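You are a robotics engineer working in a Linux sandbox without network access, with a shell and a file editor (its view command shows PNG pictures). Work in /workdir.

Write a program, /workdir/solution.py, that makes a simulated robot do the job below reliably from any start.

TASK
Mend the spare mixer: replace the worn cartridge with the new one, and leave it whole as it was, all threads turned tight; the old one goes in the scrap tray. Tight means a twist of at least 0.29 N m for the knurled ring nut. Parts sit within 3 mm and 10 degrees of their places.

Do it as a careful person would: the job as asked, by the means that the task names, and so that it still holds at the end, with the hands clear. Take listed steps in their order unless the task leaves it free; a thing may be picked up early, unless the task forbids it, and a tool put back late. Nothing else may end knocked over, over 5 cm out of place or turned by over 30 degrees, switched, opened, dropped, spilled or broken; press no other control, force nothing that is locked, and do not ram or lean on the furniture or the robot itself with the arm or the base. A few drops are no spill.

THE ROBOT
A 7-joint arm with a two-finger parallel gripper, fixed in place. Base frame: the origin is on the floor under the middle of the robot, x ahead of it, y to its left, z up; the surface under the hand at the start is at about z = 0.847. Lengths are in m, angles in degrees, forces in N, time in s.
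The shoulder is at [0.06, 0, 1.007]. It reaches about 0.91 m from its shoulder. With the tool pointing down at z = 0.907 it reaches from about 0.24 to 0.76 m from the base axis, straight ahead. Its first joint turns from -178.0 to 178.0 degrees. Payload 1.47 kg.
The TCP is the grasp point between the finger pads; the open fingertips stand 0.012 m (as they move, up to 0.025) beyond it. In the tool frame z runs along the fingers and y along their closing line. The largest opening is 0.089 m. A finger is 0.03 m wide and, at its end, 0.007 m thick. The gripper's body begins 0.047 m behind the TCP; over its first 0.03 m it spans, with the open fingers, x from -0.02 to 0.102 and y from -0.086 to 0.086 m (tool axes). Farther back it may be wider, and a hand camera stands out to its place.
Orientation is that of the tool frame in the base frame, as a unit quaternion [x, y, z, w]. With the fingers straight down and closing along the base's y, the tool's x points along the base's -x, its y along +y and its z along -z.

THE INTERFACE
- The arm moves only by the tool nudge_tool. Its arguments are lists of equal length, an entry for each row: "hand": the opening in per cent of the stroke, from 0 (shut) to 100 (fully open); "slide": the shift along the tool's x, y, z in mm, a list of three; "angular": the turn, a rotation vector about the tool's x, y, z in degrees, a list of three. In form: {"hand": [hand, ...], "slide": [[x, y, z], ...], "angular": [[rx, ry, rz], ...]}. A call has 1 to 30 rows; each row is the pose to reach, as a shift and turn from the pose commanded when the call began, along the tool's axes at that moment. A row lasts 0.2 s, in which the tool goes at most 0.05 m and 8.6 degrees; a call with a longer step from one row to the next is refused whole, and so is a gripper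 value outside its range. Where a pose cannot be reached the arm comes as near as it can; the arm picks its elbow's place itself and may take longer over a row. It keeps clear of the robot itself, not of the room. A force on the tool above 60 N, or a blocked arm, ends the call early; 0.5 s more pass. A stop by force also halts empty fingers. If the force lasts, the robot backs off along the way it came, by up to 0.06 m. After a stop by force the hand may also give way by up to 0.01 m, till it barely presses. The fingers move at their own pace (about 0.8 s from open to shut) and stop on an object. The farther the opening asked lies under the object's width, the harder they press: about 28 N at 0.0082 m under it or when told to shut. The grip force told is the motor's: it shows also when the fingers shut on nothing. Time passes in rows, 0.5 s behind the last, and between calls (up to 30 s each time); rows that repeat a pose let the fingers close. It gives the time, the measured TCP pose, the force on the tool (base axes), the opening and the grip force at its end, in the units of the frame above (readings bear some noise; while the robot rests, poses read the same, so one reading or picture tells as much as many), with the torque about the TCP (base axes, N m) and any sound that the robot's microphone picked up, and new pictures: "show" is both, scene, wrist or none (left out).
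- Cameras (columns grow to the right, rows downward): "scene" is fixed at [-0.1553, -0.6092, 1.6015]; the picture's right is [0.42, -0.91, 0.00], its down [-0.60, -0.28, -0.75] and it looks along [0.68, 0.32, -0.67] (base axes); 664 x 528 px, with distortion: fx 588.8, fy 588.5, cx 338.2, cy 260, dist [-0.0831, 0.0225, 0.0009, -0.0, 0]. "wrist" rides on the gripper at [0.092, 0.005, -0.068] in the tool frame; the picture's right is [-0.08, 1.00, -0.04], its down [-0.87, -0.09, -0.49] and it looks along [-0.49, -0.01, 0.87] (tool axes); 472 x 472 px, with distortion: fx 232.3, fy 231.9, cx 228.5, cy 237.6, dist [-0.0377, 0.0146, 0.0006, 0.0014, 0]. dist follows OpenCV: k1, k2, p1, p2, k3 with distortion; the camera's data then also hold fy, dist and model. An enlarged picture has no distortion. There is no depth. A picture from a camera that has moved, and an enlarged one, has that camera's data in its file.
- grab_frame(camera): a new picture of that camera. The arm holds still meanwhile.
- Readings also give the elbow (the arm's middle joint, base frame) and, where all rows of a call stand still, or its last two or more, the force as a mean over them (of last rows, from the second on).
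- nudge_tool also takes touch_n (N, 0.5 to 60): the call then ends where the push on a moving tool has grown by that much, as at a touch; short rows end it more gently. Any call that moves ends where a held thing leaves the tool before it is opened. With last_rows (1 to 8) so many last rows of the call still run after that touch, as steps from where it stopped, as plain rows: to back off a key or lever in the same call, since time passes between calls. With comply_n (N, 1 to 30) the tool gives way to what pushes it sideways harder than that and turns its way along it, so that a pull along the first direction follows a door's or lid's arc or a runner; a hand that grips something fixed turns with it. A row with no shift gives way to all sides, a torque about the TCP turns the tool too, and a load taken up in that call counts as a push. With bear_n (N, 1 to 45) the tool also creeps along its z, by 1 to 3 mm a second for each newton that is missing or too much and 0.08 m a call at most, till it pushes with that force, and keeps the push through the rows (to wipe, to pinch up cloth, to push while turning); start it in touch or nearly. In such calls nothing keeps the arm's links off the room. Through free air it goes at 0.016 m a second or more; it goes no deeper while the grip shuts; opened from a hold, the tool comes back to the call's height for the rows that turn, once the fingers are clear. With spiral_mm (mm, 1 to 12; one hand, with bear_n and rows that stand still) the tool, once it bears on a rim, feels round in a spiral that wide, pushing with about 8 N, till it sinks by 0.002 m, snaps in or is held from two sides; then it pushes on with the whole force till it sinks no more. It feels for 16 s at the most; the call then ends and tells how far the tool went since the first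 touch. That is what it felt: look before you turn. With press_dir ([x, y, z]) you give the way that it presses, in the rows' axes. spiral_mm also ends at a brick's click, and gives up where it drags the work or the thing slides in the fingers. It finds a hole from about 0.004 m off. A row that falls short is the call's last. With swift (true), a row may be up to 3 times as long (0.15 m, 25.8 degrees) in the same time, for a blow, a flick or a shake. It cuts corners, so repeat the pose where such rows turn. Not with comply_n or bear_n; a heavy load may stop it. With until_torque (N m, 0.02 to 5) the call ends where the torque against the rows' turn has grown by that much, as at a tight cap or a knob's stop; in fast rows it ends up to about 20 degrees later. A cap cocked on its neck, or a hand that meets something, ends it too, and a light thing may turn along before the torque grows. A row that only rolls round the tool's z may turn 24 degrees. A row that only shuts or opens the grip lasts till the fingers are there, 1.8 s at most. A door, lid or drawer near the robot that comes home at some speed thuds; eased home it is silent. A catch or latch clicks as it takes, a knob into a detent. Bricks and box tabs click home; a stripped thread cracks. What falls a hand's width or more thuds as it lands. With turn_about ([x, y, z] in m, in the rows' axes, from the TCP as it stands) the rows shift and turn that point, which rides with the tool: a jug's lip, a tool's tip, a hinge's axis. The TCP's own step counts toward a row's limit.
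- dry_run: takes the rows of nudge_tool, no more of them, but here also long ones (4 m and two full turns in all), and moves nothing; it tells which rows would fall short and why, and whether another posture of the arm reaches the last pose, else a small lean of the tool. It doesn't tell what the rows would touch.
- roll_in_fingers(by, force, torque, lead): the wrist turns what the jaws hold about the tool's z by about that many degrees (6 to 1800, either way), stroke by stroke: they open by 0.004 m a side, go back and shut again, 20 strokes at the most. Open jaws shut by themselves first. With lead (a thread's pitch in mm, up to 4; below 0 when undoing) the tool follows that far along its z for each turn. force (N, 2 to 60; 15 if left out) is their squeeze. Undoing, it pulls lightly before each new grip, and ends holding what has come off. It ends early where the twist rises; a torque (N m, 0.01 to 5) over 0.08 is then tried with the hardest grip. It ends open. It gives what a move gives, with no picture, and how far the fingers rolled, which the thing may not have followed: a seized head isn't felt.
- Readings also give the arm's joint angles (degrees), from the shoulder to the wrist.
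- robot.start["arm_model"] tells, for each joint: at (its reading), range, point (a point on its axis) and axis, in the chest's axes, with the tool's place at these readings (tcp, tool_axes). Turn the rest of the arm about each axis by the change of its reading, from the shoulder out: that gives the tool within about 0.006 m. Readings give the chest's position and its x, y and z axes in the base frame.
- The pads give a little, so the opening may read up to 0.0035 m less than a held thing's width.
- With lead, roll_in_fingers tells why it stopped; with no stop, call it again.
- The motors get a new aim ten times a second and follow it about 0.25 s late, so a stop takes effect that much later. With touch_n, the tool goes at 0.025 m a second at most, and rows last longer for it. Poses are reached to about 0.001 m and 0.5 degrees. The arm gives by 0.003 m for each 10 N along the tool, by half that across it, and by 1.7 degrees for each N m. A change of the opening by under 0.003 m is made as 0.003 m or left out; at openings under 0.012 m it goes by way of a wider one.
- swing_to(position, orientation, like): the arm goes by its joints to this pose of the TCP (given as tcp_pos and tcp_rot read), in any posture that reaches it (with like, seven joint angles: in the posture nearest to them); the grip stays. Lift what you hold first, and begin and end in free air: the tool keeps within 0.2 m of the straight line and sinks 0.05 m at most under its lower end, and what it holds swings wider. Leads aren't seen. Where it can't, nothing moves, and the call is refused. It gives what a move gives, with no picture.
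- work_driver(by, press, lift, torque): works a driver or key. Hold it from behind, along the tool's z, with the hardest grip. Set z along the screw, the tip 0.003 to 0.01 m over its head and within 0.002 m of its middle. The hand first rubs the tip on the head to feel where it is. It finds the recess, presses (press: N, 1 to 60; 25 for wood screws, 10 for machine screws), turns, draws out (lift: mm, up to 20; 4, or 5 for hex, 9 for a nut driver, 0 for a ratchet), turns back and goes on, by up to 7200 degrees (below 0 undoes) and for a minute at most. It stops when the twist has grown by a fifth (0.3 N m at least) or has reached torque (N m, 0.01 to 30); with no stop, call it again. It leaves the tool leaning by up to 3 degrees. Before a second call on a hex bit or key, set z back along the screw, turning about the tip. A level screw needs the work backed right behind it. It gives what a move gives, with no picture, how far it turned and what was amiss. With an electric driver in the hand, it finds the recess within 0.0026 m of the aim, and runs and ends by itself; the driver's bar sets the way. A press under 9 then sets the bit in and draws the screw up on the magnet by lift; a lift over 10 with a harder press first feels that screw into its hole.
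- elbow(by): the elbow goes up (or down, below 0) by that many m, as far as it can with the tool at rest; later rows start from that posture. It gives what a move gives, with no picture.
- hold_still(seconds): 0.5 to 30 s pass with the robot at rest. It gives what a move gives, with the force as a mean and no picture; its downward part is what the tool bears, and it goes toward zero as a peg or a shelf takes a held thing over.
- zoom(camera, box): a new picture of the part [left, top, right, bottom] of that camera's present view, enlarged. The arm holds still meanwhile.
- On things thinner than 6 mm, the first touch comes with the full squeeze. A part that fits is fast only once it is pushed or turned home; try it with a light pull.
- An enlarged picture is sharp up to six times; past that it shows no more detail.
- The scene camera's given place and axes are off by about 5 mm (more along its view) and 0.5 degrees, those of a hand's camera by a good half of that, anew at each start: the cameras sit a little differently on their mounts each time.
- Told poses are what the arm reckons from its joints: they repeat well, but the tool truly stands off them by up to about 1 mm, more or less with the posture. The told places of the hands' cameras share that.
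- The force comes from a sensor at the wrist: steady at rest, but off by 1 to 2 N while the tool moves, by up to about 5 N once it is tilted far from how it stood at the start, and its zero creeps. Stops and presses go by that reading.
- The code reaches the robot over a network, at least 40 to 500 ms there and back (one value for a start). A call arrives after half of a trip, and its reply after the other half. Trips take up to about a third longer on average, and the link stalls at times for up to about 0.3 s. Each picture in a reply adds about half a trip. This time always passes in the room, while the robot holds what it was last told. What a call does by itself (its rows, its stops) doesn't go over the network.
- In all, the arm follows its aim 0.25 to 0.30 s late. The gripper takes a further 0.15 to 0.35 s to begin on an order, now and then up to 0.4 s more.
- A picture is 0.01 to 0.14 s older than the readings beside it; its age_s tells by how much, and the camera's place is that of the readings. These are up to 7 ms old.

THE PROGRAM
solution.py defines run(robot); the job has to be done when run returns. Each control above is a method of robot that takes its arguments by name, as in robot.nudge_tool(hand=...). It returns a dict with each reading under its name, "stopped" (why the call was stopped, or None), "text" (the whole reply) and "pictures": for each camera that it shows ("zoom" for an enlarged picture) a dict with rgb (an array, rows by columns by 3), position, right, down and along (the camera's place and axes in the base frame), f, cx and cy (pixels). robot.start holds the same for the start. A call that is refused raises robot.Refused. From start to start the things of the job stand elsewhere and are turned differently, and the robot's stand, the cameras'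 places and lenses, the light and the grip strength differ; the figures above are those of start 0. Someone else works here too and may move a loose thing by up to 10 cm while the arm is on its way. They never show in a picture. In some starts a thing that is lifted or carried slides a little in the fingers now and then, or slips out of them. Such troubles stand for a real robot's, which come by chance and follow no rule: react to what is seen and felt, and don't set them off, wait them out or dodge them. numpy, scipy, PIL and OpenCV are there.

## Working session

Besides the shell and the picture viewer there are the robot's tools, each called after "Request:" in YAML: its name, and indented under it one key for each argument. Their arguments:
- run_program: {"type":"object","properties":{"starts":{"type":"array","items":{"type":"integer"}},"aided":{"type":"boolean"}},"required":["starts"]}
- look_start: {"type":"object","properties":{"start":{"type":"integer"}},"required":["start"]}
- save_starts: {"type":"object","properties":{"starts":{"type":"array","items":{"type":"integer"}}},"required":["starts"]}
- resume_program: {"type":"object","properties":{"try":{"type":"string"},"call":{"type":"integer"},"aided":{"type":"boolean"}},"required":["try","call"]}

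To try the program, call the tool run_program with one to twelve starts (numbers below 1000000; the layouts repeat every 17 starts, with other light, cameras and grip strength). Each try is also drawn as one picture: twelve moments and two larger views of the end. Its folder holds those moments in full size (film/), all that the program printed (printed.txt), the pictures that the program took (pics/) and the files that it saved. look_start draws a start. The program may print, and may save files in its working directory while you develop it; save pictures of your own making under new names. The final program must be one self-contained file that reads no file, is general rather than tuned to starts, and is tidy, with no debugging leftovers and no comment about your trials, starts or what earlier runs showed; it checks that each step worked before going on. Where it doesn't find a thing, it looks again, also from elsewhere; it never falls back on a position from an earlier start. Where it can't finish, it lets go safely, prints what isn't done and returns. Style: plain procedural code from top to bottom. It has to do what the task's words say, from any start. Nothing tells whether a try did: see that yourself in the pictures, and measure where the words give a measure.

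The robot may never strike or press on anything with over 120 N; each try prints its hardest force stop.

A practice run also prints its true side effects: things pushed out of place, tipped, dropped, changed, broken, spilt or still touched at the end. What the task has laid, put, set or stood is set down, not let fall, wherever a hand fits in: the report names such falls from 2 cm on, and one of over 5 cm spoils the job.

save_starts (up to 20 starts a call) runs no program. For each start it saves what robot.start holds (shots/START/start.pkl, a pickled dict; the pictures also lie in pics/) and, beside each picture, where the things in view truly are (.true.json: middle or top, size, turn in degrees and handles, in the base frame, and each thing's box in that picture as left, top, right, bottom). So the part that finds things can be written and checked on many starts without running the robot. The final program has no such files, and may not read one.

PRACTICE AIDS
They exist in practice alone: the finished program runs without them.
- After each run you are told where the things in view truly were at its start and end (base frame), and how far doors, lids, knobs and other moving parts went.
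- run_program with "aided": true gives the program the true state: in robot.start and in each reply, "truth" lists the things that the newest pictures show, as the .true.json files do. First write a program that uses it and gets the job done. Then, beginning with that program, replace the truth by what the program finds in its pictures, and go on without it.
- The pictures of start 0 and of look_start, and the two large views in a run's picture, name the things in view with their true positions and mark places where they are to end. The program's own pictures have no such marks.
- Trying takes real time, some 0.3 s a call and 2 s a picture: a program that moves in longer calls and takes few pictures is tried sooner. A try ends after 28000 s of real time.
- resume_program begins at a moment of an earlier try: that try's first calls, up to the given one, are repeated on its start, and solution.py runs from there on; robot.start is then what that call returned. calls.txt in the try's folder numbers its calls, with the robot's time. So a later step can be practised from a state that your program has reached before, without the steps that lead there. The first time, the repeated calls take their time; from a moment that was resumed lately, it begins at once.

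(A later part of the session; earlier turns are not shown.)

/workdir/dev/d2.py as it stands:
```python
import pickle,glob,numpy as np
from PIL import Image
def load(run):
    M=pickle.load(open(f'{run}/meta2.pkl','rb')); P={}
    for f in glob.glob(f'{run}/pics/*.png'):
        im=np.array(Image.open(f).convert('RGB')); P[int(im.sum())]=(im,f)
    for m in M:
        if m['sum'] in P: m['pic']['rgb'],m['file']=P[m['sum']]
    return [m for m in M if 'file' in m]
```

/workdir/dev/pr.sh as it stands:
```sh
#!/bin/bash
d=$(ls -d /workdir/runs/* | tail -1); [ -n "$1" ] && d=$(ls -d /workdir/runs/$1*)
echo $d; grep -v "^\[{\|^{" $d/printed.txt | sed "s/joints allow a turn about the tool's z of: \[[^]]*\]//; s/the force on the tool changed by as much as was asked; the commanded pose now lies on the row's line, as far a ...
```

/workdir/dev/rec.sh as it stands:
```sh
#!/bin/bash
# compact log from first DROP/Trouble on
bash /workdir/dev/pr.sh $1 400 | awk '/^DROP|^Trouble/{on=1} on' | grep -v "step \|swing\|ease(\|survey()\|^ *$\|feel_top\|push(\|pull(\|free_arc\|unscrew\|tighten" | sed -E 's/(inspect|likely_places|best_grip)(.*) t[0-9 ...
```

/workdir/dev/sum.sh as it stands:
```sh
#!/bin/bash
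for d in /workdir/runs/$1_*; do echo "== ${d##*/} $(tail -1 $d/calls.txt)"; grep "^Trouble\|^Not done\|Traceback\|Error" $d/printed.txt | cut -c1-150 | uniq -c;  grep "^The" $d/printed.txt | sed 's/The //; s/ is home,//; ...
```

Request:
run_program:
  starts: [102,104,107,108,110,112,113,114,115,116]
  aided: true

```text
start 102: the program ran to its end; ended at 1525 s after 787 calls; force stops 0; side effects: mixer worn was dropped, not set down; picture: runs/020_start102/film.png
truly, at the start (base frame, m): new cartridge middle [0.296, -0.338, 0.879], turned 178.0 degrees; chrome shroud middle [0.491, -0.304, 0.953], turned -134.0 degrees; mixer lever middle [0.471, -0.284, 0.989], turned -134.0 degrees; scrap tray top [0.362, -0.493, 0.852], turned -146.0 degrees; deodorant can middle [0.312, -0.24, 0.933], turned -88.0 degrees
truly, at the end (base frame, m): new cartridge middle [0.296, -0.338, 0.879], turned 178.0 degrees; knurled ring nut middle [0.617, -0.073, 0.858], turned 156.0 degrees; chrome shroud middle [0.467, -0.118, 0.862], turned -61.0 degrees; mixer lever middle [0.584, -0.156, 0.865], turned 74.0 degrees; worn cartridge middle [0.354, -0.495, 0.883], turned -141.0 degrees; scrap tray top [0.361, -0.493, 0.852], turned -146.0 degrees

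start 104: the program ran to its end; ended at 812 s after 374 calls; force stops 0; side effects: none; picture: runs/020_start104/film.png
truly, at the start (base frame, m): new cartridge middle [0.248, -0.48, 0.793], turned 89.0 degrees; chrome shroud middle [0.427, -0.522, 0.873], turned -149.0 degrees; mixer lever middle [0.411, -0.495, 0.913], turned -149.0 degrees; scrap tray top [0.241, -0.648, 0.762], turned 83.0 degrees; deodorant can middle [0.018, -0.677, 0.845], turned 86.0 degrees
truly, at the end (base frame, m): chrome shroud middle [0.427, -0.522, 0.873], turned -149.0 degrees; mixer lever middle [0.598, -0.554, 0.777], turned 174.0 degrees; worn cartridge middle [0.426, -0.52, 0.881], turned -149.0 degrees; scrap tray top [0.241, -0.648, 0.762], turned 83.0 degrees

start 107: the program ran to its end; ended at 1523 s after 807 calls; force stops 0; side effects: none; picture: runs/020_start107/film.png
truly, at the start (base frame, m): new cartridge middle [0.452, -0.415, 0.837], turned 158.0 degrees; chrome shroud middle [0.544, -0.324, 0.916], turned -127.0 degrees; mixer lever middle [0.52, -0.306, 0.956], turned -127.0 degrees; scrap tray top [0.33, -0.502, 0.807], turned -113.0 degrees; scrap tray middle [0.33, -0.502, 0.816], turned -113.0 degrees
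truly, at the end (base frame, m): new cartridge middle [0.543, -0.323, 0.924], turned -127.0 degrees; knurled ring nut middle [0.544, -0.324, 0.914], turned 155.0 degrees; chrome shroud middle [0.544, -0.324, 0.916], turned -120.0 degrees; mixer lever middle [0.52, -0.306, 0.956], turned -127.0 degrees; worn cartridge middle [0.325, -0.509, 0.841], turned -136.0 degrees; scrap tray top [0.328, -0.511, 0.807], turned -110.0 degrees; leaflet middle [0.763, -0.508, 0.949], turned -138.0 degrees; scrap tray middle [0.328, -0.511, 0.816], turned -110.0 degrees

start 108: the program ran to its end; ended at 3110 s after 1482 calls; force stops 0; side effects: mixer cartridge is still touched; scrap tray is still touched; mixer worn was dropped, not set down; picture: runs/020_start108/film.png
truly, at the start (base frame, m): new cartridge middle [0.459, -0.179, 0.785], turned 86.0 degrees; chrome shroud middle [0.548, -0.102, 0.854], turned -104.0 degrees; mixer lever middle [0.52, -0.094, 0.888], turned -104.0 degrees; scrap tray top [0.41, -0.296, 0.759], turned 27.0 degrees; scrap tray middle [0.41, -0.296, 0.768], turned 27.0 degrees
truly, at the end (base frame, m): new cartridge middle [0.291, -0.179, 1.074], turned 111.0 degrees; knurled ring nut middle [0.313, -0.382, 0.765], turned 58.0 degrees; chrome shroud middle [0.48, -0.412, 0.768], turned -165.0 degrees; mixer lever middle [0.345, -0.172, 0.772], turned -89.0 degrees; worn cartridge middle [0.645, -0.23, 0.767], turned -32.0 degrees; scrap tray top [0.278, -0.215, 1.064], turned 94.0 degrees; scrap tray middle [0.282, -0.215, 1.072], turned 94.0 degrees; soap refill bottle middle [0.473, 0.118, 0.852], turned 159.0 degrees

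start 110: the program ran to its end; ended at 1315 s after 681 calls; force stops 0; side effects: none; picture: runs/020_start110/film.png
truly, at the start (base frame, m): new cartridge middle [0.44, -0.384, 0.691], turned 118.0 degrees; chrome shroud middle [0.597, -0.239, 0.755], turned -128.0 degrees; mixer lever middle [0.576, -0.222, 0.787], turned -128.0 degrees; scrap tray top [0.385, -0.464, 0.668], turned -141.0 degrees; deodorant can middle [0.164, -0.392, 0.744], turned -171.0 degrees; cotton ball jar middle [0.361, -0.145, 0.734], turned -74.0 degrees; scrap tray middle [0.385, -0.464, 0.676], turned -141.0 degrees
truly, at the end (base frame, m): new cartridge middle [0.44, -0.384, 0.691], turned 118.0 degrees; knurled ring nut middle [0.438, -0.294, 0.673], turned 7.0 degrees; chrome shroud middle [0.527, -0.083, 0.676], turned -100.0 degrees; mixer lever middle [0.673, -0.073, 0.679], turned 112.0 degrees; worn cartridge middle [0.507, -0.142, 0.675], turned 66.0 degrees; scrap tray top [0.388, -0.466, 0.668], turned -140.0 degrees; cotton ball jar middle [0.361, -0.145, 0.734], turned -74.0 degrees

start 112: the program ran to its end; ended at 1300 s after 694 calls; force stops 0; side effects: none; picture: runs/020_start112/film.png
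truly, at the start (base frame, m): new cartridge middle [0.427, -0.373, 0.725], turned -148.0 degrees; chrome shroud middle [0.569, -0.275, 0.799], turned -127.0 degrees; mixer lever middle [0.546, -0.258, 0.835], turned -127.0 degrees; scrap tray top [0.516, -0.508, 0.697], turned -134.0 degrees; hand cream tube middle [0.294, -0.253, 0.768], turned 34.0 degrees; scrap tray middle [0.516, -0.508, 0.706], turned -134.0 degrees
truly, at the end (base frame, m): new cartridge middle [0.427, -0.373, 0.725], turned -148.0 degrees; knurled ring nut middle [0.409, -0.3, 0.704], turned -146.0 degrees; chrome shroud middle [0.5, -0.12, 0.708], turned 15.0 degrees; mixer lever middle [0.604, -0.096, 0.711], turned -147.0 degrees; worn cartridge middle [0.677, -0.334, 0.705], turned 160.0 degrees; scrap tray top [0.516, -0.508, 0.697], turned -134.0 degrees; leaflet middle [0.794, -0.57, 0.834], turned -118.0 degrees; scrap tray middle [0.516, -0.508, 0.706], turned -134.0 degrees

start 113: the program ran to its end; ended at 1629 s after 598 calls; force stops 0; side effects: mixer shroud on the floor; picture: runs/020_start113/film.png
truly, at the start (base frame, m): new cartridge middle [0.536, -0.388, 0.847], turned -156.0 degrees; chrome shroud middle [0.579, -0.227, 0.922], turned -124.0 degrees; mixer lever middle [0.555, -0.211, 0.96], turned -124.0 degrees; scrap tray top [0.445, -0.465, 0.819], turned -9.0 degrees; mini conditioner middle [0.197, -0.5, 0.867], turned -164.0 degrees; scrap tray middle [0.445, -0.465, 0.828], turned -9.0 degrees
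truly, at the end (base frame, m): new cartridge middle [0.536, -0.388, 0.847], turned -156.0 degrees; knurled ring nut middle [0.579, -0.227, 0.921], turned -49.0 degrees; mixer lever middle [0.387, -0.244, 0.832], turned -143.0 degrees; worn cartridge middle [0.578, -0.226, 0.93], turned -124.0 degrees; scrap tray top [0.445, -0.465, 0.819], turned -9.0 degrees; cream cleanser middle [0.626, -0.054, 0.929], turned -73.0 degrees; scrap tray middle [0.445, -0.465, 0.828], turned -9.0 degrees

start 114: the program ran to its end; ended at 1738 s after 852 calls; force stops 0; side effects: mixer nut on the floor; picture: runs/020_start114/film.png
truly, at the start (base frame, m): new cartridge middle [0.558, -0.402, 0.844], turned 65.0 degrees; chrome shroud middle [0.527, -0.325, 0.923], turned -140.0 degrees; mixer lever middle [0.507, -0.302, 0.963], turned -140.0 degrees; scrap tray top [0.352, -0.416, 0.815], turned 101.0 degrees; cotton ball jar middle [0.085, -0.518, 0.885], turned 141.0 degrees
truly, at the end (base frame, m): new cartridge middle [0.558, -0.402, 0.844], turned 65.0 degrees; chrome shroud middle [0.487, -0.155, 0.825], turned -79.0 degrees; mixer lever middle [0.6, -0.14, 0.829], turned -167.0 degrees; worn cartridge middle [0.526, -0.324, 0.931], turned -140.0 degrees; scrap tray top [0.352, -0.416, 0.815], turned 101.0 degrees

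start 115: the program ran to its end; ended at 1648 s after 802 calls; force stops 0; side effects: mixer worn was dropped, not set down; picture: runs/020_start115/film.png
truly, at the start (base frame, m): new cartridge middle [0.149, -0.604, 0.798], turned 136.0 degrees; chrome shroud middle [0.232, -0.515, 0.868], turned -168.0 degrees; mixer lever middle [0.226, -0.489, 0.902], turned -168.0 degrees; scrap tray top [0.03, -0.629, 0.772], turned 148.0 degrees; mini lotion middle [0.086, -0.398, 0.816], turned 8.0 degrees; scrap tray middle [0.03, -0.629, 0.78], turned 148.0 degrees
truly, at the end (base frame, m): new cartridge middle [0.149, -0.604, 0.798], turned 136.0 degrees; knurled ring nut middle [0.418, -0.495, 0.778], turned -131.0 degrees; chrome shroud middle [0.261, -0.337, 0.782], turned -61.0 degrees; mixer lever middle [0.335, -0.436, 0.785], turned -54.0 degrees; worn cartridge middle [0.276, -0.597, 0.779], turned 14.0 degrees; scrap tray top [0.03, -0.629, 0.772], turned 148.0 degrees; leaflet middle [0.286, -0.833, 0.901], turned -154.0 degrees; mini lotion middle [0.086, -0.398, 0.816], turned 8.0 degrees; scrap tray middle [0.03, -0.629, 0.78], turned 148.0 degrees

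start 116: the program ran to its end; ended at 1102 s after 497 calls; force stops 0; side effects: none; picture: runs/020_start116/film.png
truly, at the start (base frame, m): new cartridge middle [0.303, -0.436, 0.668], turned 33.0 degrees; chrome shroud middle [0.465, -0.386, 0.73], turned -138.0 degrees; mixer lever middle [0.446, -0.366, 0.761], turned -138.0 degrees; scrap tray top [0.348, -0.575, 0.645], turned 153.0 degrees; toothbrush cup middle [0.278, -0.3, 0.687], turned 74.0 degrees; toothpaste tube middle [0.178, -0.393, 0.717], turned 139.0 degrees; scrap tray middle [0.348, -0.575, 0.652], turned 153.0 degrees
truly, at the end (base frame, m): new cartridge middle [0.303, -0.436, 0.668], turned 33.0 degrees; chrome shroud middle [0.465, -0.386, 0.73], turned -136.0 degrees; mixer lever middle [0.572, -0.446, 0.656], turned 28.0 degrees; worn cartridge middle [0.464, -0.385, 0.736], turned -137.0 degrees; scrap tray top [0.348, -0.575, 0.645], turned 153.0 degrees; leaflet middle [0.598, -0.705, 0.761], turned -125.0 degrees; toothbrush cup middle [0.278, -0.3, 0.687], turned 74.0 degrees; scrap tray middle [0.348, -0.575, 0.652], turned 153.0 degrees
```

```bash
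cd /workdir; bash dev/sum.sh 020 | cut -c1-140 | head -120; grep -h -A25 Traceback runs/020_*/printed.txt | head -40
```

```text
== 020_start102 787 1525.0 s nudge_tool
      2 Trouble: the lever slipped out of the fingers.
      1 Trouble: the worn cartridge slipped out of the fingers.
     13 Trouble: the place is out of reach.
      1 Not done: put the worn cartridge in the tray, put in the new cartridge, screw on the nut, put on the shroud, put on the lever.

== 020_start104 374 812.1 s nudge_tool
      1 Trouble: the lever slipped out of the fingers.
     13 Trouble: the place is out of reach.
      1 Not done: take off the lever, find the mixer's axis, take off the shroud, take off the nut, put the worn cartridge in the tray, put 

== 020_start107 807 1523.1 s nudge_tool
      1 Trouble: the lever slipped out of the fingers.
      1 Trouble: the nut slipped out of the fingers.
      1 Trouble: the nut is not where it was looked for.
      1 Trouble: the hand met something on its way.
      1 Trouble: the shroud slipped out of the fingers.
new cartridge +0.3|nut 0.4 N m, -1.8|shroud -0.3|lever +0.2|mixer is mended.|
== 020_start108 1482 3109.4 s grab_frame
      1 Trouble: the worn cartridge slipped out of the fingers.
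      6 Trouble: the hand met something on its way.
      3 Trouble: the part is not between the fingers.
      1 Trouble: the worn cartridge is not where it was looked for.
      1 Trouble: the new cartridge slipped out of the fingers.
      7 Trouble: the part is not between the fingers.
      1 Trouble: the new cartridge slipped out of the fingers.
      1 Trouble: the hand met something on its way.
      1 Trouble: the new cartridge slipped out of the fingers.
      1 Trouble: the hand met something on its way.
      2 Trouble: the scrap tray is not in sight.
      1 Trouble: the hand met something on its way.
     13 Trouble: the scrap tray is not in sight.
      1 Not done: put in the new cartridge, screw on the nut, put on the shroud, put on the lever.

== 020_start110 681 1315.1 s nudge_tool
      1 Trouble: the worn cartridge slipped out of the fingers.
      4 Trouble: the hand met something on its way.
      1 Trouble: the worn cartridge slipped out of the fingers.
      6 Trouble: the hand met something on its way.
      2 Trouble: the part is not between the fingers.
      1 Not done: put the worn cartridge in the tray, put in the new cartridge, screw on the nut, put on the shroud, put on the lever.

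== 020_start112 694 1299.9 s nudge_tool
      1 Trouble: the worn cartridge slipped out of the fingers.
      1 Trouble: the part is not between the fingers.
      1 Trouble: the scrap tray is not in sight.
      2 Trouble: the part is not between the fingers.
      9 Trouble: the hand met something on its way.
      1 Not done: put the worn cartridge in the tray, put in the new cartridge, screw on the nut, put on the shroud, put on the lever.

== 020_start113 598 1629.0 s nudge_tool
      1 Trouble: the shroud slipped out of the fingers.
      1 Trouble: the place is out of reach.
      1 Trouble: the shroud is not where it was looked for.
      2 Trouble: the place is out of reach.
      1 Trouble: the shroud is not where it was looked for.
      1 Trouble: the place is out of reach.
      3 Trouble: the shroud is not where it was looked for.
      4 Trouble: the place is out of reach.
      1 Not done: take off the shroud, take off the nut, put the worn cartridge in the tray, put in the new cartridge, screw on the nut, put

== 020_start114 852 1738.4 s nudge_tool
      1 Trouble: the mixer is not in sight.
      3 Trouble: the lever slipped out of the fingers.
      1 Trouble: the nut slipped out of the fingers.
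     13 Trouble: the place is out of reach.
      1 Not done: take off the nut, put the worn cartridge in the tray, put in the new cartridge, screw on the nut, put on the shroud, put o

== 020_start115 802 1647.9 s nudge_tool
      1 Trouble: the lever slipped out of the fingers.
      2 Trouble: the worn cartridge slipped out of the fingers.
     12 Trouble: the hand met something on its way.
      1 Not done: put the worn cartridge in the tray, put in the new cartridge, screw on the nut, put on the shroud, put on the lever.

== 020_start116 497 1101.9 s nudge_tool
      1 Trouble: the lever slipped out of the fingers.
     13 Trouble: the hand met something on its way.
      1 Not done: take off the lever, find the mixer's axis, take off the shroud, take off the nut, put the worn cartridge in the tray, put 
```

```bash
cd /workdir && for s in 104 116 110; do echo "=== $s"; bash dev/rec.sh 020_start$s 26; done
```

```text
=== 104
DROP lever t141 p[ 522.5 -367.7  974.7] w-0 l0 g57.9
Trouble: the lever slipped out of the fingers.
 likely_places(lever) = [[0.597, -0.596, 0.758],[0.602, -0.541, 0.758],[0.247, -0.826, 0.758],[0.242, -0.221, 0.758]]
  truth [([0.598, -0.554, 0.777], 174.0, 0)]
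Trouble: the place is out of reach.
 likely_places(lever) = [[0.602, -0.531, 0.758],[0.602, -0.596, 0.758],[0.372, -0.691, 0.758],[0.452, -0.376, 0.758]]
  truth [([0.598, -0.554, 0.777], 174.0, 0)]
Trouble: the place is out of reach.
 likely_places(lever) = [[0.602, -0.596, 0.758],[0.607, -0.531, 0.758],[-0.027, -0.671, 0.758]]
  truth [([0.598, -0.554, 0.777], 174.0, 0)]
Trouble: the place is out of reach.
 likely_places(lever) = [[0.802, -0.011, 0.758],[0.837, -0.066, 0.758],[0.607, -0.531, 0.758],[-0.012, -0.671, 0.758]]
  truth [([0.598, -0.554, 0.777], 174.0, 0)]
 inspect(lever, [0.802, -0.011, 0.758]) = None
  truth [([0.598, -0.554, 0.777], 174.0, 0)]
Trouble: the place is out of reach.
 likely_places(lever) = [[0.607, -0.526, 0.758],[0.602, -0.596, 0.758],[0.387, -0.676, 0.758],[-0.122, -0.431, 0.758]]
  truth [([0.598, -0.554, 0.777], 174.0, 0)]
Trouble: the place is out of reach.
 likely_places(lever) = [[-0.122, -0.736, 0.758],[0.812, -0.036, 0.758],[0.597, -0.596, 0.758],[0.607, -0.521, 0.758]]
  truth [([0.598, -0.554, 0.777], 174.0, 0)]
Trouble: the place is out of reach.
 likely_places(lever) = [[0.602, -0.596, 0.758],[0.602, -0.526, 0.758],[0.372, -0.691, 0.758],[0.452, -0.376, 0.758]]
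  truth [([0.598, -0.554, 0.777], 174.0, 0)]
Trouble: the place is out of reach.
 likely_places(lever) = [[0.602, -0.531, 0.758],[0.372, -0.691, 0.758],[0.457, -0.376, 0.758],[0.712, -0.391, 0.758]]
=== 116
DROP lever t154 p[ 529.8 -230.9  816.6] w30 l0 g52.4
Trouble: the lever slipped out of the fingers.
 likely_places(lever) = [[0.585, -0.470, 0.641],[0.555, -0.415, 0.641],[0.330, -0.295, 0.641],[0.205, -0.340, 0.641]]
  truth [([0.572, -0.446, 0.656], 28.0, 0)]
 inspect(lever, [0.585, -0.470, 0.641]) = None
  truth [([0.572, -0.446, 0.656], 28.0, 0)]
 inspect(lever, [0.555, -0.415, 0.641]) = <p[ 558.3 -420.8  641. ] yaw-62.9 tilt0.0 sc0.88>
  grip = ([0.645, -39.367, 0.671, -126.503, -28.0],0.040,[0.0, 0.0, 1.0])
  ! stopped in row 6: TOUCH t247 p[ 560.1 -408.7  694.6] w-127 l-28 g60.1
Trouble: the hand met something on its way.
  truth [([0.572, -0.446, 0.656], 28.0, 0)]
 inspect(lever, [0.558, -0.420, 0.652]) = <p[ 558.6 -421.   641.3] yaw-62.6 tilt0.0 sc0.86>
  grip = ([0.643, -39.556, 0.672, -141.975, -28.0],0.040,[0.0, 0.0, 1.0])
  ! stopped in row 4: TOUCH t312 p[ 557.1 -410.8  701.1] w-142 l-28 g60.3
Trouble: the hand met something on its way.
  truth [([0.572, -0.446, 0.656], 28.0, 0)]
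 inspect(lever, [0.558, -0.421, 0.653]) = <p[ 558.6 -420.6  641.5] yaw-62.6 tilt0.0 sc0.85>
  grip = ([0.640, -40.012, 0.672, 7.547, 30.0],0.040,[0.0, 0.0, 1.0])
  ! heard: pop | stopped in row 8: TOUCH t380 p[ 551.1 -411.5  686.3] w7 l30 g60.1
Trouble: the hand met something on its way.
 ! heard: snap t382 p[ 549.7 -411.2  743.6] w7 l30 g60.1
  truth [([0.572, -0.446, 0.656], 28.0, 0)]
 inspect(lever, [0.558, -0.420, 0.653]) = <p[ 558.3 -420.9  641.2] yaw-62.7 tilt0.0 sc0.89>
  grip = ([0.645, -39.373, 0.671, -126.623, -28.0],0.040,[0.0, 0.0, 1.0])
  ! stopped in row 5: TOUCH t449 p[ 559.3 -408.7  694.7] w-126 l-28 g60.3
Trouble: the hand met something on its way.
=== 110
DROP worn cartridge t428 p[ 521.7 -350.   870.3] w-24 l0 g29.3
Trouble: the worn cartridge slipped out of the fingers.
 likely_places(worn cartridge) = [[0.502, -0.463, 0.664],[0.387, -0.133, 0.664],[0.402, -0.163, 0.664],[0.622, -0.508, 0.664]]
  truth [([0.495, -0.475, 0.675], -58.0, 90)]
 inspect(worn cartridge, [0.502, -0.463, 0.664]) = <p[ 517.5 -459.2  677.5] yaw121.6 tilt90.2 sc0.88>
  grip = ([0.630, -47.274, 0.695, 10.977, 30.0],0.054,[-0.605, -0.795, -0.002])
  ! stopped in row 7: TOUCH t491 p[ 488.3 -463.3  707.9] w11 l30 g74.9
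Trouble: the hand met something on its way.
  truth [([0.495, -0.475, 0.675], -58.0, 90)]
 inspect(worn cartridge, [0.494, -0.473, 0.677]) = <p[ 517.3 -459.2  677.3] yaw122.0 tilt89.9 sc0.92>
  grip = ([0.637, -47.405, 0.695, 10.755, 30.0],0.054,[-0.641, -0.767, 0.002])
  ! stopped in row 7: TOUCH t557 p[ 491.6 -469.9  709.9] w11 l30 g75.3
Trouble: the hand met something on its way.
  truth [([0.495, -0.475, 0.675], -58.0, 90)]
 inspect(worn cartridge, [0.494, -0.473, 0.677]) = <p[ 517.5 -459.   677.3] yaw-58.0 tilt89.9 sc0.91>
  grip = ([0.623, -47.148, 0.695, 10.772, 30.0],0.054,[-0.670, 0.742, 0.001])
  ! stopped in row 7: TOUCH t622 p[ 483.6 -457.8  702.6] w11 l30 g74.9
Trouble: the hand met something on its way.
  truth [([0.495, -0.475, 0.675], -58.0, 90)]
 inspect(worn cartridge, [0.494, -0.473, 0.677]) = <p[ 517.5 -459.4  677.2] yaw122.2 tilt89.6 sc0.88>
  grip = ([0.642, -47.535, 0.695, -79.408, 30.0],0.024,[-0.617, -0.786, 0.007])
 grasp(worn cartridge) = False t707 p[ 494.1 -474.4  770.8] w-79 l30 g24.6 
  weigh_up() = True t714 p[632.7   6.4 730.8] w-70 l30 g24.6 <p[ 14.    0.  -30.9] yaw112.0 tilt59.5 sc0.91>
  ! stopped in row 7: TOUCH t718 p[632.6   6.8 696. ] w-70 l30 g24.6
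 set_down([0.632, 0.006, 0.664], 70.675) = None t724 p[624.8 -14.4 768.7] w-72 l30 g44.5 
  truth [([0.629, 0.008, 0.676], -19.0, 90)]
```

```bash
cd /workdir && ls runs/020_start110/ runs/020_start116 | tr '\n' ' '; cat dev/t4.py; python3 - <<'EOF'
import cv2,numpy as np,glob
ims=[]
for s,n in ((104,4),(116,4),(110,4),(112,4),(115,6),(108,4),(102,6),(107,5)):
    f=glob.glob(f'/workdir/runs/020_start{s}/**/map{n}.png',recursive=True)[0]
    im=cv2.imread(f); im=cv2.resize(im[:,:221],None,fx=2,fy=2,interpolation=cv2.INTER_NEAREST)
    cv2.putText(im,str(s),(5,20),0,0.7,(255,255,255),2); ims.append(im)
cv2.imwrite('/workdir/dev/v.png',np.vstack([np.hstack(ims[:4]),np.hstack(ims[4:])]))
EOF
```

```text
runs/020_start110/: calls.txt film film.png map1.png map10.png map11.png map12.png map13.png map14.png map15.png map16.png map2.png map3.png map4.png map5.png map6.png map7.png map8.png map9.png meta2.pkl pics printed.txt solution.py  runs/020_start116: calls.txt film film.png map1.png map10.png map11.png map12.png map13.png map14.png map15.png map16.png map2.png map3.png map4.png map5.png map6.png map7.png map8.png map9.png meta2.pkl pics printed.txt solution.py import sys,glob,time; sys.path.insert(0,'/workdir/dev')
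from multiprocessing import Pool
import numpy as np, cv2
import core as C
from d2 import load
def one(run):
    cv2.setNumThreads(1)
    M=load(run); first=[]; last=M[-1]
    for m in M:
        if 'inspect' in m['tag']: last=m; break
        if m['tag'].startswith('survey'): first.append(m)
    C.site.views=[C.remount(C.as_view(m['pic']),last['mount']) for m in first[-6:]]
    C.site.stand=st=last['stand']; C.site.parts={n:C.seated(n) for n in ('lever','shroud')}; C.centre_map(st['p'])
    keep=C.afloat; C.afloat=lambda *a:0; C.draw_map(); old=C.obstacles()[...,0]; C.afloat=keep
    t=time.process_time(); C.draw_map(); t=time.process_time()-t; new=C.obstacles()[...,0]
    im=cv2.applyColorMap(np.uint8(new/0.33*255),cv2.COLORMAP_TURBO); ch=np.uint8(new>old+0.02); im[(cv2.dilate(ch,C.disc(1))-ch)>0]=255
    txt=''
    for t_ in {x['name']:x for m in first for x in (m['truth'] or []) if 'foot_top_z' in x and not any(k in x['name'] for k in ('cartridge','shroud','lever','tray','nut','leaf'))}.values():
        g=C.grid((0.35,0.35),(0.35,0.35),(0,1))*t_['size']@C.turn('z',t_['yaw']).T+t_['centre']
        h=C.lookup(new,g); txt+=f" {t_['name']} {1000*(h.min()-t_['size'][2]):.0f}/{1000*(h.max()-t_['size'][2]):.0f}"
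    cv2.putText(im,run.split('/')[-1].replace('start',''),(30,40),0,0.4,(255,255,255),1)
    return im[25:-25,25:-25],txt and run[-11:]+txt+f' t{t:.1f}'
if __name__=='__main__':
    runs=sorted(r for a in sys.argv[1:] for r in glob.glob(f'/workdir/runs/{a}*'))
    with Pool(2) as p: R=p.map(one,runs)
    ims=[r[0] for r in R]; ims+=[ims[0]*0]*(-len(ims)%8)
    print('\n'.join(r[1] for r in R if r[1]))
    cv2.imwrite('/workdir/dev/v.png',np.vstack([np.hstack(ims[i:i+8]) for i in range(0,len(ims),8)]))
```

View /workdir/dev/v.png

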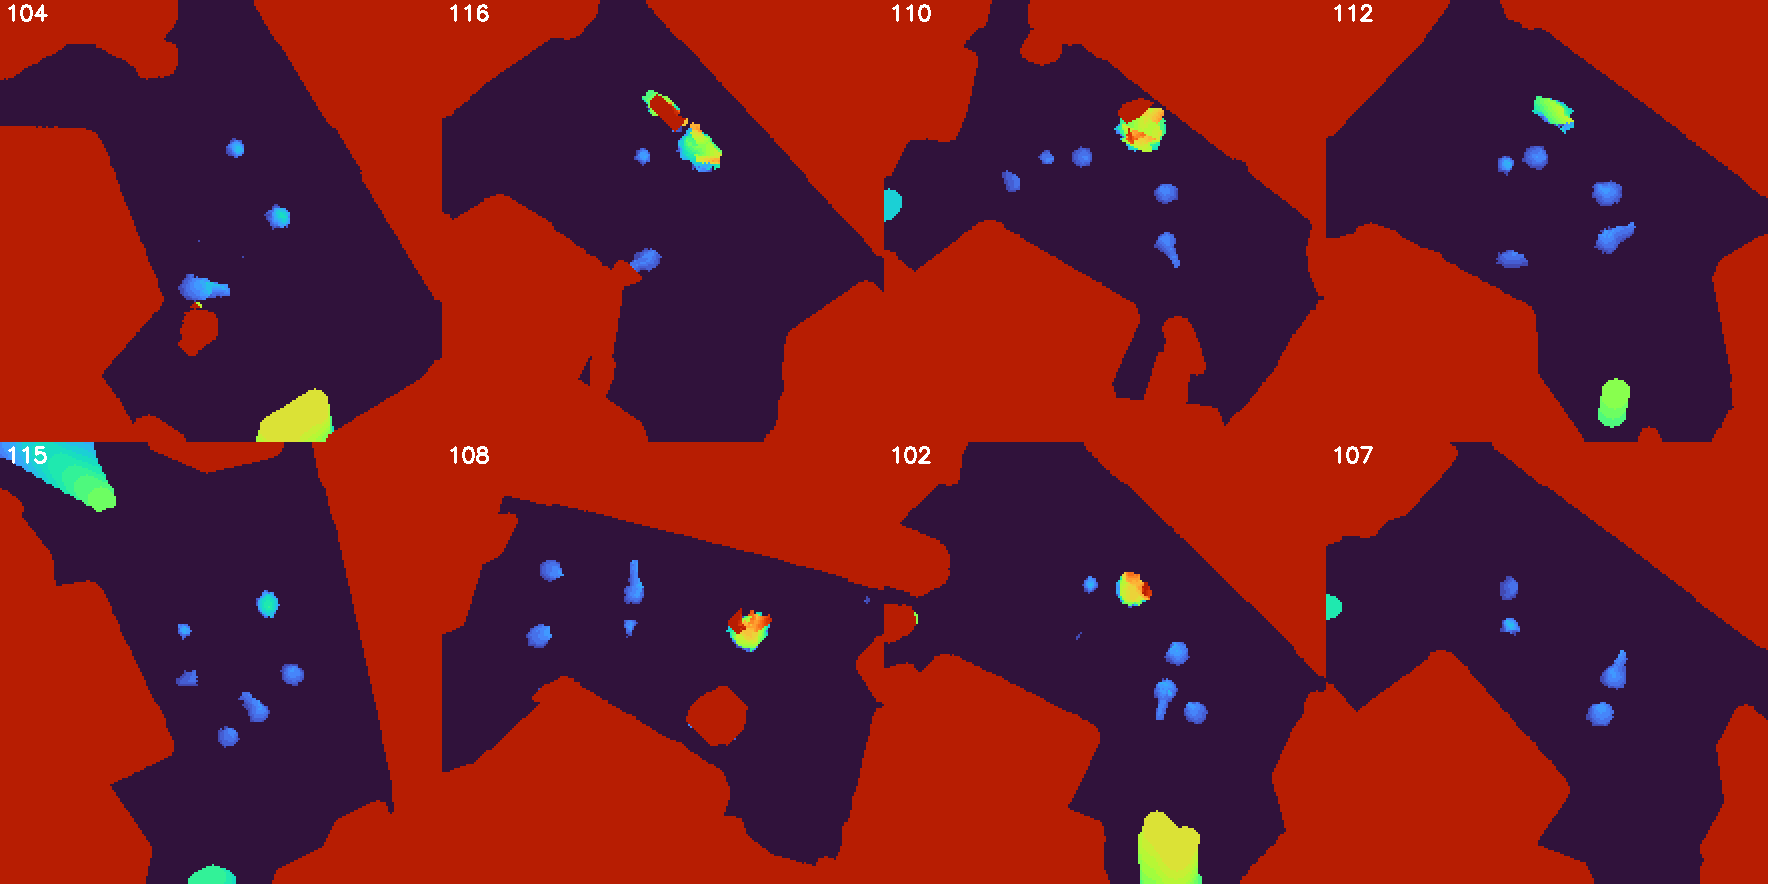

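```bash
cd /workdir && cat > dev/t7.py <<'EOF'
import sys; sys.path.insert(0,'/workdir/dev')
import numpy as np, cv2
from d2 import load
rows=[]
for a in sys.argv[1:]:
    run,n=a.split(':'); M=[m for m in load(f'/workdir/runs/{run}') if m['tag'].startswith('survey')]
    S=M[6*int(n):6*int(n)+6]
    rows.append(np.hstack([S[i]['pic']['rgb'] for i in (1,2,3,4)]))
cv2.imwrite('/workdir/dev/v.png',np.vstack(rows)[...,::-1])
EOF
python3 dev/t7.py 020_start104:1 020_start116:1
```

```text
(no output)
```

View /workdir/dev/v.png

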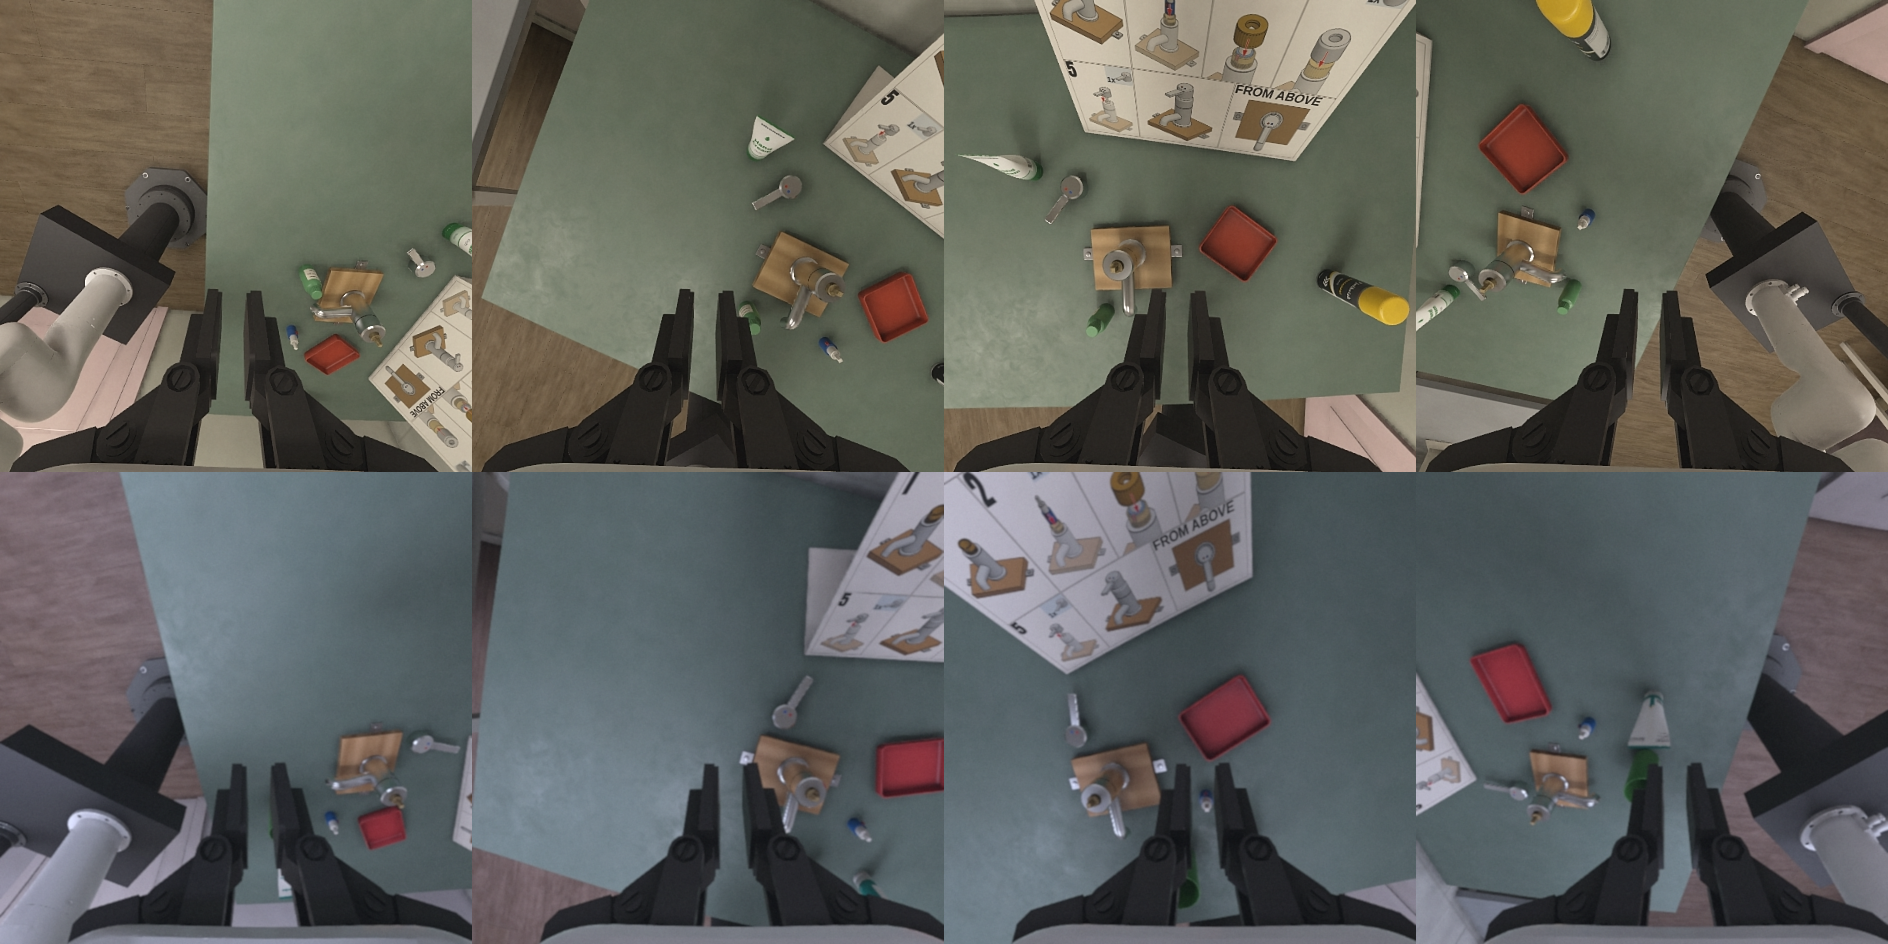

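```bash
cd /workdir && f(){ bash dev/rec.sh 020_start$1 400 | awk '/^DROP worn/{on=1} on' | grep -v "truth\|likely" | sed 's/worn cartridge/worn/; s/inspect(worn, [^)]*)/insp/; s/stopped in row//' | grep -v "^Trouble: the hand met" | sed -n "$2"; }; echo == 110; f 110 16,36p; echo == 112; f 112 1,19p; echo == 115; f 115 1,20p; echo == 108; f 108 1,14p; echo == 102;  bash dev/rec.sh 020_start102 400 | awk '/^DROP worn/{on=1} on' | head -8
```

```text
== 110
  !  7: TOUCH t718 p[632.6   6.8 696. ] w-70 l30 g24.6
 set_down([0.632, 0.006, 0.664], 70.675) = None t724 p[624.8 -14.4 768.7] w-72 l30 g44.5 
 insp = <p[636.4  35.1 677. ] yaw-19.4 tilt90.0 sc0.83>
  grip = ([0.564, 0.151, 0.695, 109.500, -28.0],0.024,[0.0, -0.0, 1.0])
 grasp(worn) = False t757 p[624.5   1.1 770.6] w109 l-28 g24.6 
  weigh_up() = True t768 p[580.5 -57.2 735.5] w-72 l62 g24.6 <p[-24.   -0.7 -33.9] yaw81.0 tilt62.4 sc0.81>
  !  6: TOUCH t770 p[579.6 -52.7 713.6] w-72 l62 g24.6
DROP worn t806 p[ 415.8 -203.3 1013.2] w94 l14 g35.9
Trouble: the worn slipped out of the fingers.
 insp = <p[ 463.6 -130.   677.4] yaw79.0 tilt90.4 sc0.87>
  grip = ([0.459, -17.337, 0.695, -6.093, -28.0],0.024,[-0.003, 0.005, 1.0])
  !  7: TOUCH t870 p[ 498.7 -137.3  703.9] w-6 l-28 g44.1
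 insp = <p[ 463.3 -129.9  677.4] yaw79.3 tilt90.6 sc0.91>
  grip = ([0.442, -17.578, 0.695, -6.438, -28.0],0.024,[-0.006, 0.008, 0.999])
  !  7: TOUCH t926 p[ 481.8 -133.3  697.3] w-6 l-28 g44.1
 insp = <p[ 463.4 -129.8  677.2] yaw79.3 tilt90.6 sc0.90>
  grip = ([0.450, -17.432, 0.695, -6.307, -28.0],0.024,[-0.006, 0.008, 0.999])
  !  7: TOUCH t984 p[ 490.4 -134.3  703.3] w-6 l-28 g44.1
 insp = <p[ 463.3 -129.8  677.4] yaw79.3 tilt90.6 sc0.90>
  grip = ([0.450, -17.444, 0.695, -6.321, -28.0],0.024,[-0.006, 0.008, 0.999])
  !  7: TOUCH t1040 p[ 489.9 -135.3  703.8] w-6 l-28 g44.1
== 112
DROP worn t450 p[ 554.2 -441.8  924.4] w-70 l0 g29.6
Trouble: the worn slipped out of the fingers.
 insp = <p[ 661.2 -385.   706.4] yaw169.7 tilt89.0 sc0.84>
  grip = ([0.684, -30.818, 0.725, -20.986, 30.0],0.063,[-0.396, 0.918, 0.017])
Trouble: the part is not between the fingers.
Trouble: the scrap tray is not in sight.
 insp = <p[ 662.8 -377.6  706.2] yaw168.2 tilt88.8 sc0.82>
  grip = ([0.689, -29.973, 0.725, -18.707, 30.0],0.063,[-0.381, 0.924, 0.020])
Trouble: the part is not between the fingers.
 insp = <p[ 665.1 -370.5  706.7] yaw164.4 tilt89.7 sc0.70>
  grip = ([0.689, -29.239, 0.725, -13.818, 30.0],0.063,[-0.508, 0.860, 0.004])
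  !  t700 p[ 662.4 -339.   726.8] w-14 l30 g82.7
  !  t700 p[ 662.4 -338.7  726.6] w-14 l30 g82.7
  !  t702 p[ 662.4 -338.3  726.3] w-14 l30 g82.7
  !  t704 p[ 662.7 -338.1  726.8] w-14 l30 g48.1
  !  t705 p[ 662.7 -338.1  726.9] w-14 l30 g48.1
Trouble: the part is not between the fingers.
 insp = <p[ 667.6 -364.6  706.6] yaw160.4 tilt89.5 sc0.76>
  grip = ([0.683, -28.701, 0.725, -9.358, 30.0],0.063,[-0.362, 0.932, 0.009])
== 115
DROP worn t608 p[  88.4 -606.7  990.4] w-1 l-0 g29.2
Trouble: the worn slipped out of the fingers.
 insp = <p[ 221.1 -394.3  781.3] yaw-176.4 tilt90.0 sc0.83>
  grip = ([0.407, -66.888, 0.8, 19.546, 30.0],0.024,[-0.406, 0.913, -0.000])
 grasp(worn) = False t679 p[ 233.6 -370.9  880.6] w22 l30 g25.7 
  weigh_up() = True t687 p[ 496.9 -306.2  834.5] w-99 l30 g25.7 <p[  8.4   0.6 -25.3] yaw-101.3 tilt60.6 sc0.74>
  !  6: TOUCH t691 p[ 497.3 -306.8  800.5] w-99 l29 g25.7
 set_down([0.492, -0.315, 0.768], 63.890) = None t697 p[ 487.3 -327.1  878.3] w-101 l29 g45.2 
 insp = <p[ 506.6 -289.   781.2] yaw-25.5 tilt90.2 sc0.89>
  grip = ([0.536, -35.935, 0.799, 79.684, -28.0],0.024,[-0.001, 0.002, 1.0])
 grasp(worn) = False t731 p[ 493.9 -315.4  880.2] w80 l-28 g25.7 
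  weigh_up() = True t736 p[ 403.7 -334.7  831.1] w102 l62 g25.7 <p[-16.2  -0.3 -30.6] yaw76.0 tilt61.8 sc0.76>
  !  7: TOUCH t741 p[ 403.3 -335.4  796.9] w102 l62 g25.7
 set_down([0.387, -0.345, 0.768], -146.532) = None t746 p[ 436.4 -313.4  875.1] w107 l62 g45.2 
 insp = <p[ 387.4 -347.   768.7] yaw90.2 tilt0.0 sc0.91>
  grip = ([0.477, -46.663, 0.823, 28.170, 0.0],0.017,[0.0, 0.0, 1.0])
 grasp(worn) = True t787 p[ 386.9 -347.5  902.7] w28 l0 g17.2 
DROP worn t792 p[ 151.3 -582.5  947.6] w5 l-0 g29.2
Trouble: the worn slipped out of the fingers.
 insp = <p[ 267.6 -567.6  781.1] yaw14.1 tilt89.7 sc0.87>
== 108
DROP worn t471 p[ 483.8 -218.2  974. ] w4 l-0 g29.9
Trouble: the worn slipped out of the fingers.
 insp = <p[ 610.6 -352.6  768.8] yaw5.0 tilt89.9 sc0.85>
  grip = ([0.664, -33.777, 0.782, 51.200, 0.0],0.025,[-0.483, 0.875, 0.001])
  !  15: TOUCH t546 p[ 612.5 -369.   857.9] w51 l0 g45.6
 insp = <p[ 610.7 -352.9  769.1] yaw5.0 tilt89.9 sc0.86>
  grip = ([0.664, -33.798, 0.782, -128.859, 0.0],0.025,[-0.426, 0.904, 0.001])
  !  18: TOUCH t631 p[ 612.5 -369.   841.9] w-129 l0 g45.6
 insp = <p[ 610.8 -352.7  769.4] yaw5.0 tilt90.0 sc0.83>
  grip = ([0.670, -34.395, 0.783, 50.614, 0.0],0.025,[-0.469, 0.882, 0.000])
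  !  17: TOUCH t718 p[ 612.4 -378.6  838.2] w50 l0 g45.6
 insp = <p[ 610.8 -353.1  769.5] yaw4.9 tilt90.0 sc0.86>
  grip = ([0.670, -34.428, 0.783, -129.353, 0.0],0.025,[-0.398, 0.917, -0.000])
  !  17: TOUCH t814 p[ 613.6 -379.5  837.8] w-130 l-0 g45.6
== 102
DROP worn cartridge t733 p[ 362.3 -492.9 1025.4] w2 l0 g30.1
Trouble: the worn cartridge slipped out of the fingers.
 likely_places(worn cartridge) = [[-0.057, -0.333, 0.848],[0.333, 0.031, 0.848],[0.788, -0.353, 0.848],[0.008, -0.288, 0.848]]
  truth [([0.354, -0.495, 0.883], -141.0, 0)]
 inspect(worn cartridge, [-0.057, -0.333, 0.848]) = None
  truth [([0.354, -0.495, 0.883], -141.0, 0)]
 inspect(worn cartridge, [0.333, 0.031, 0.848]) = None
  truth [([0.354, -0.495, 0.883], -141.0, 0)]
```

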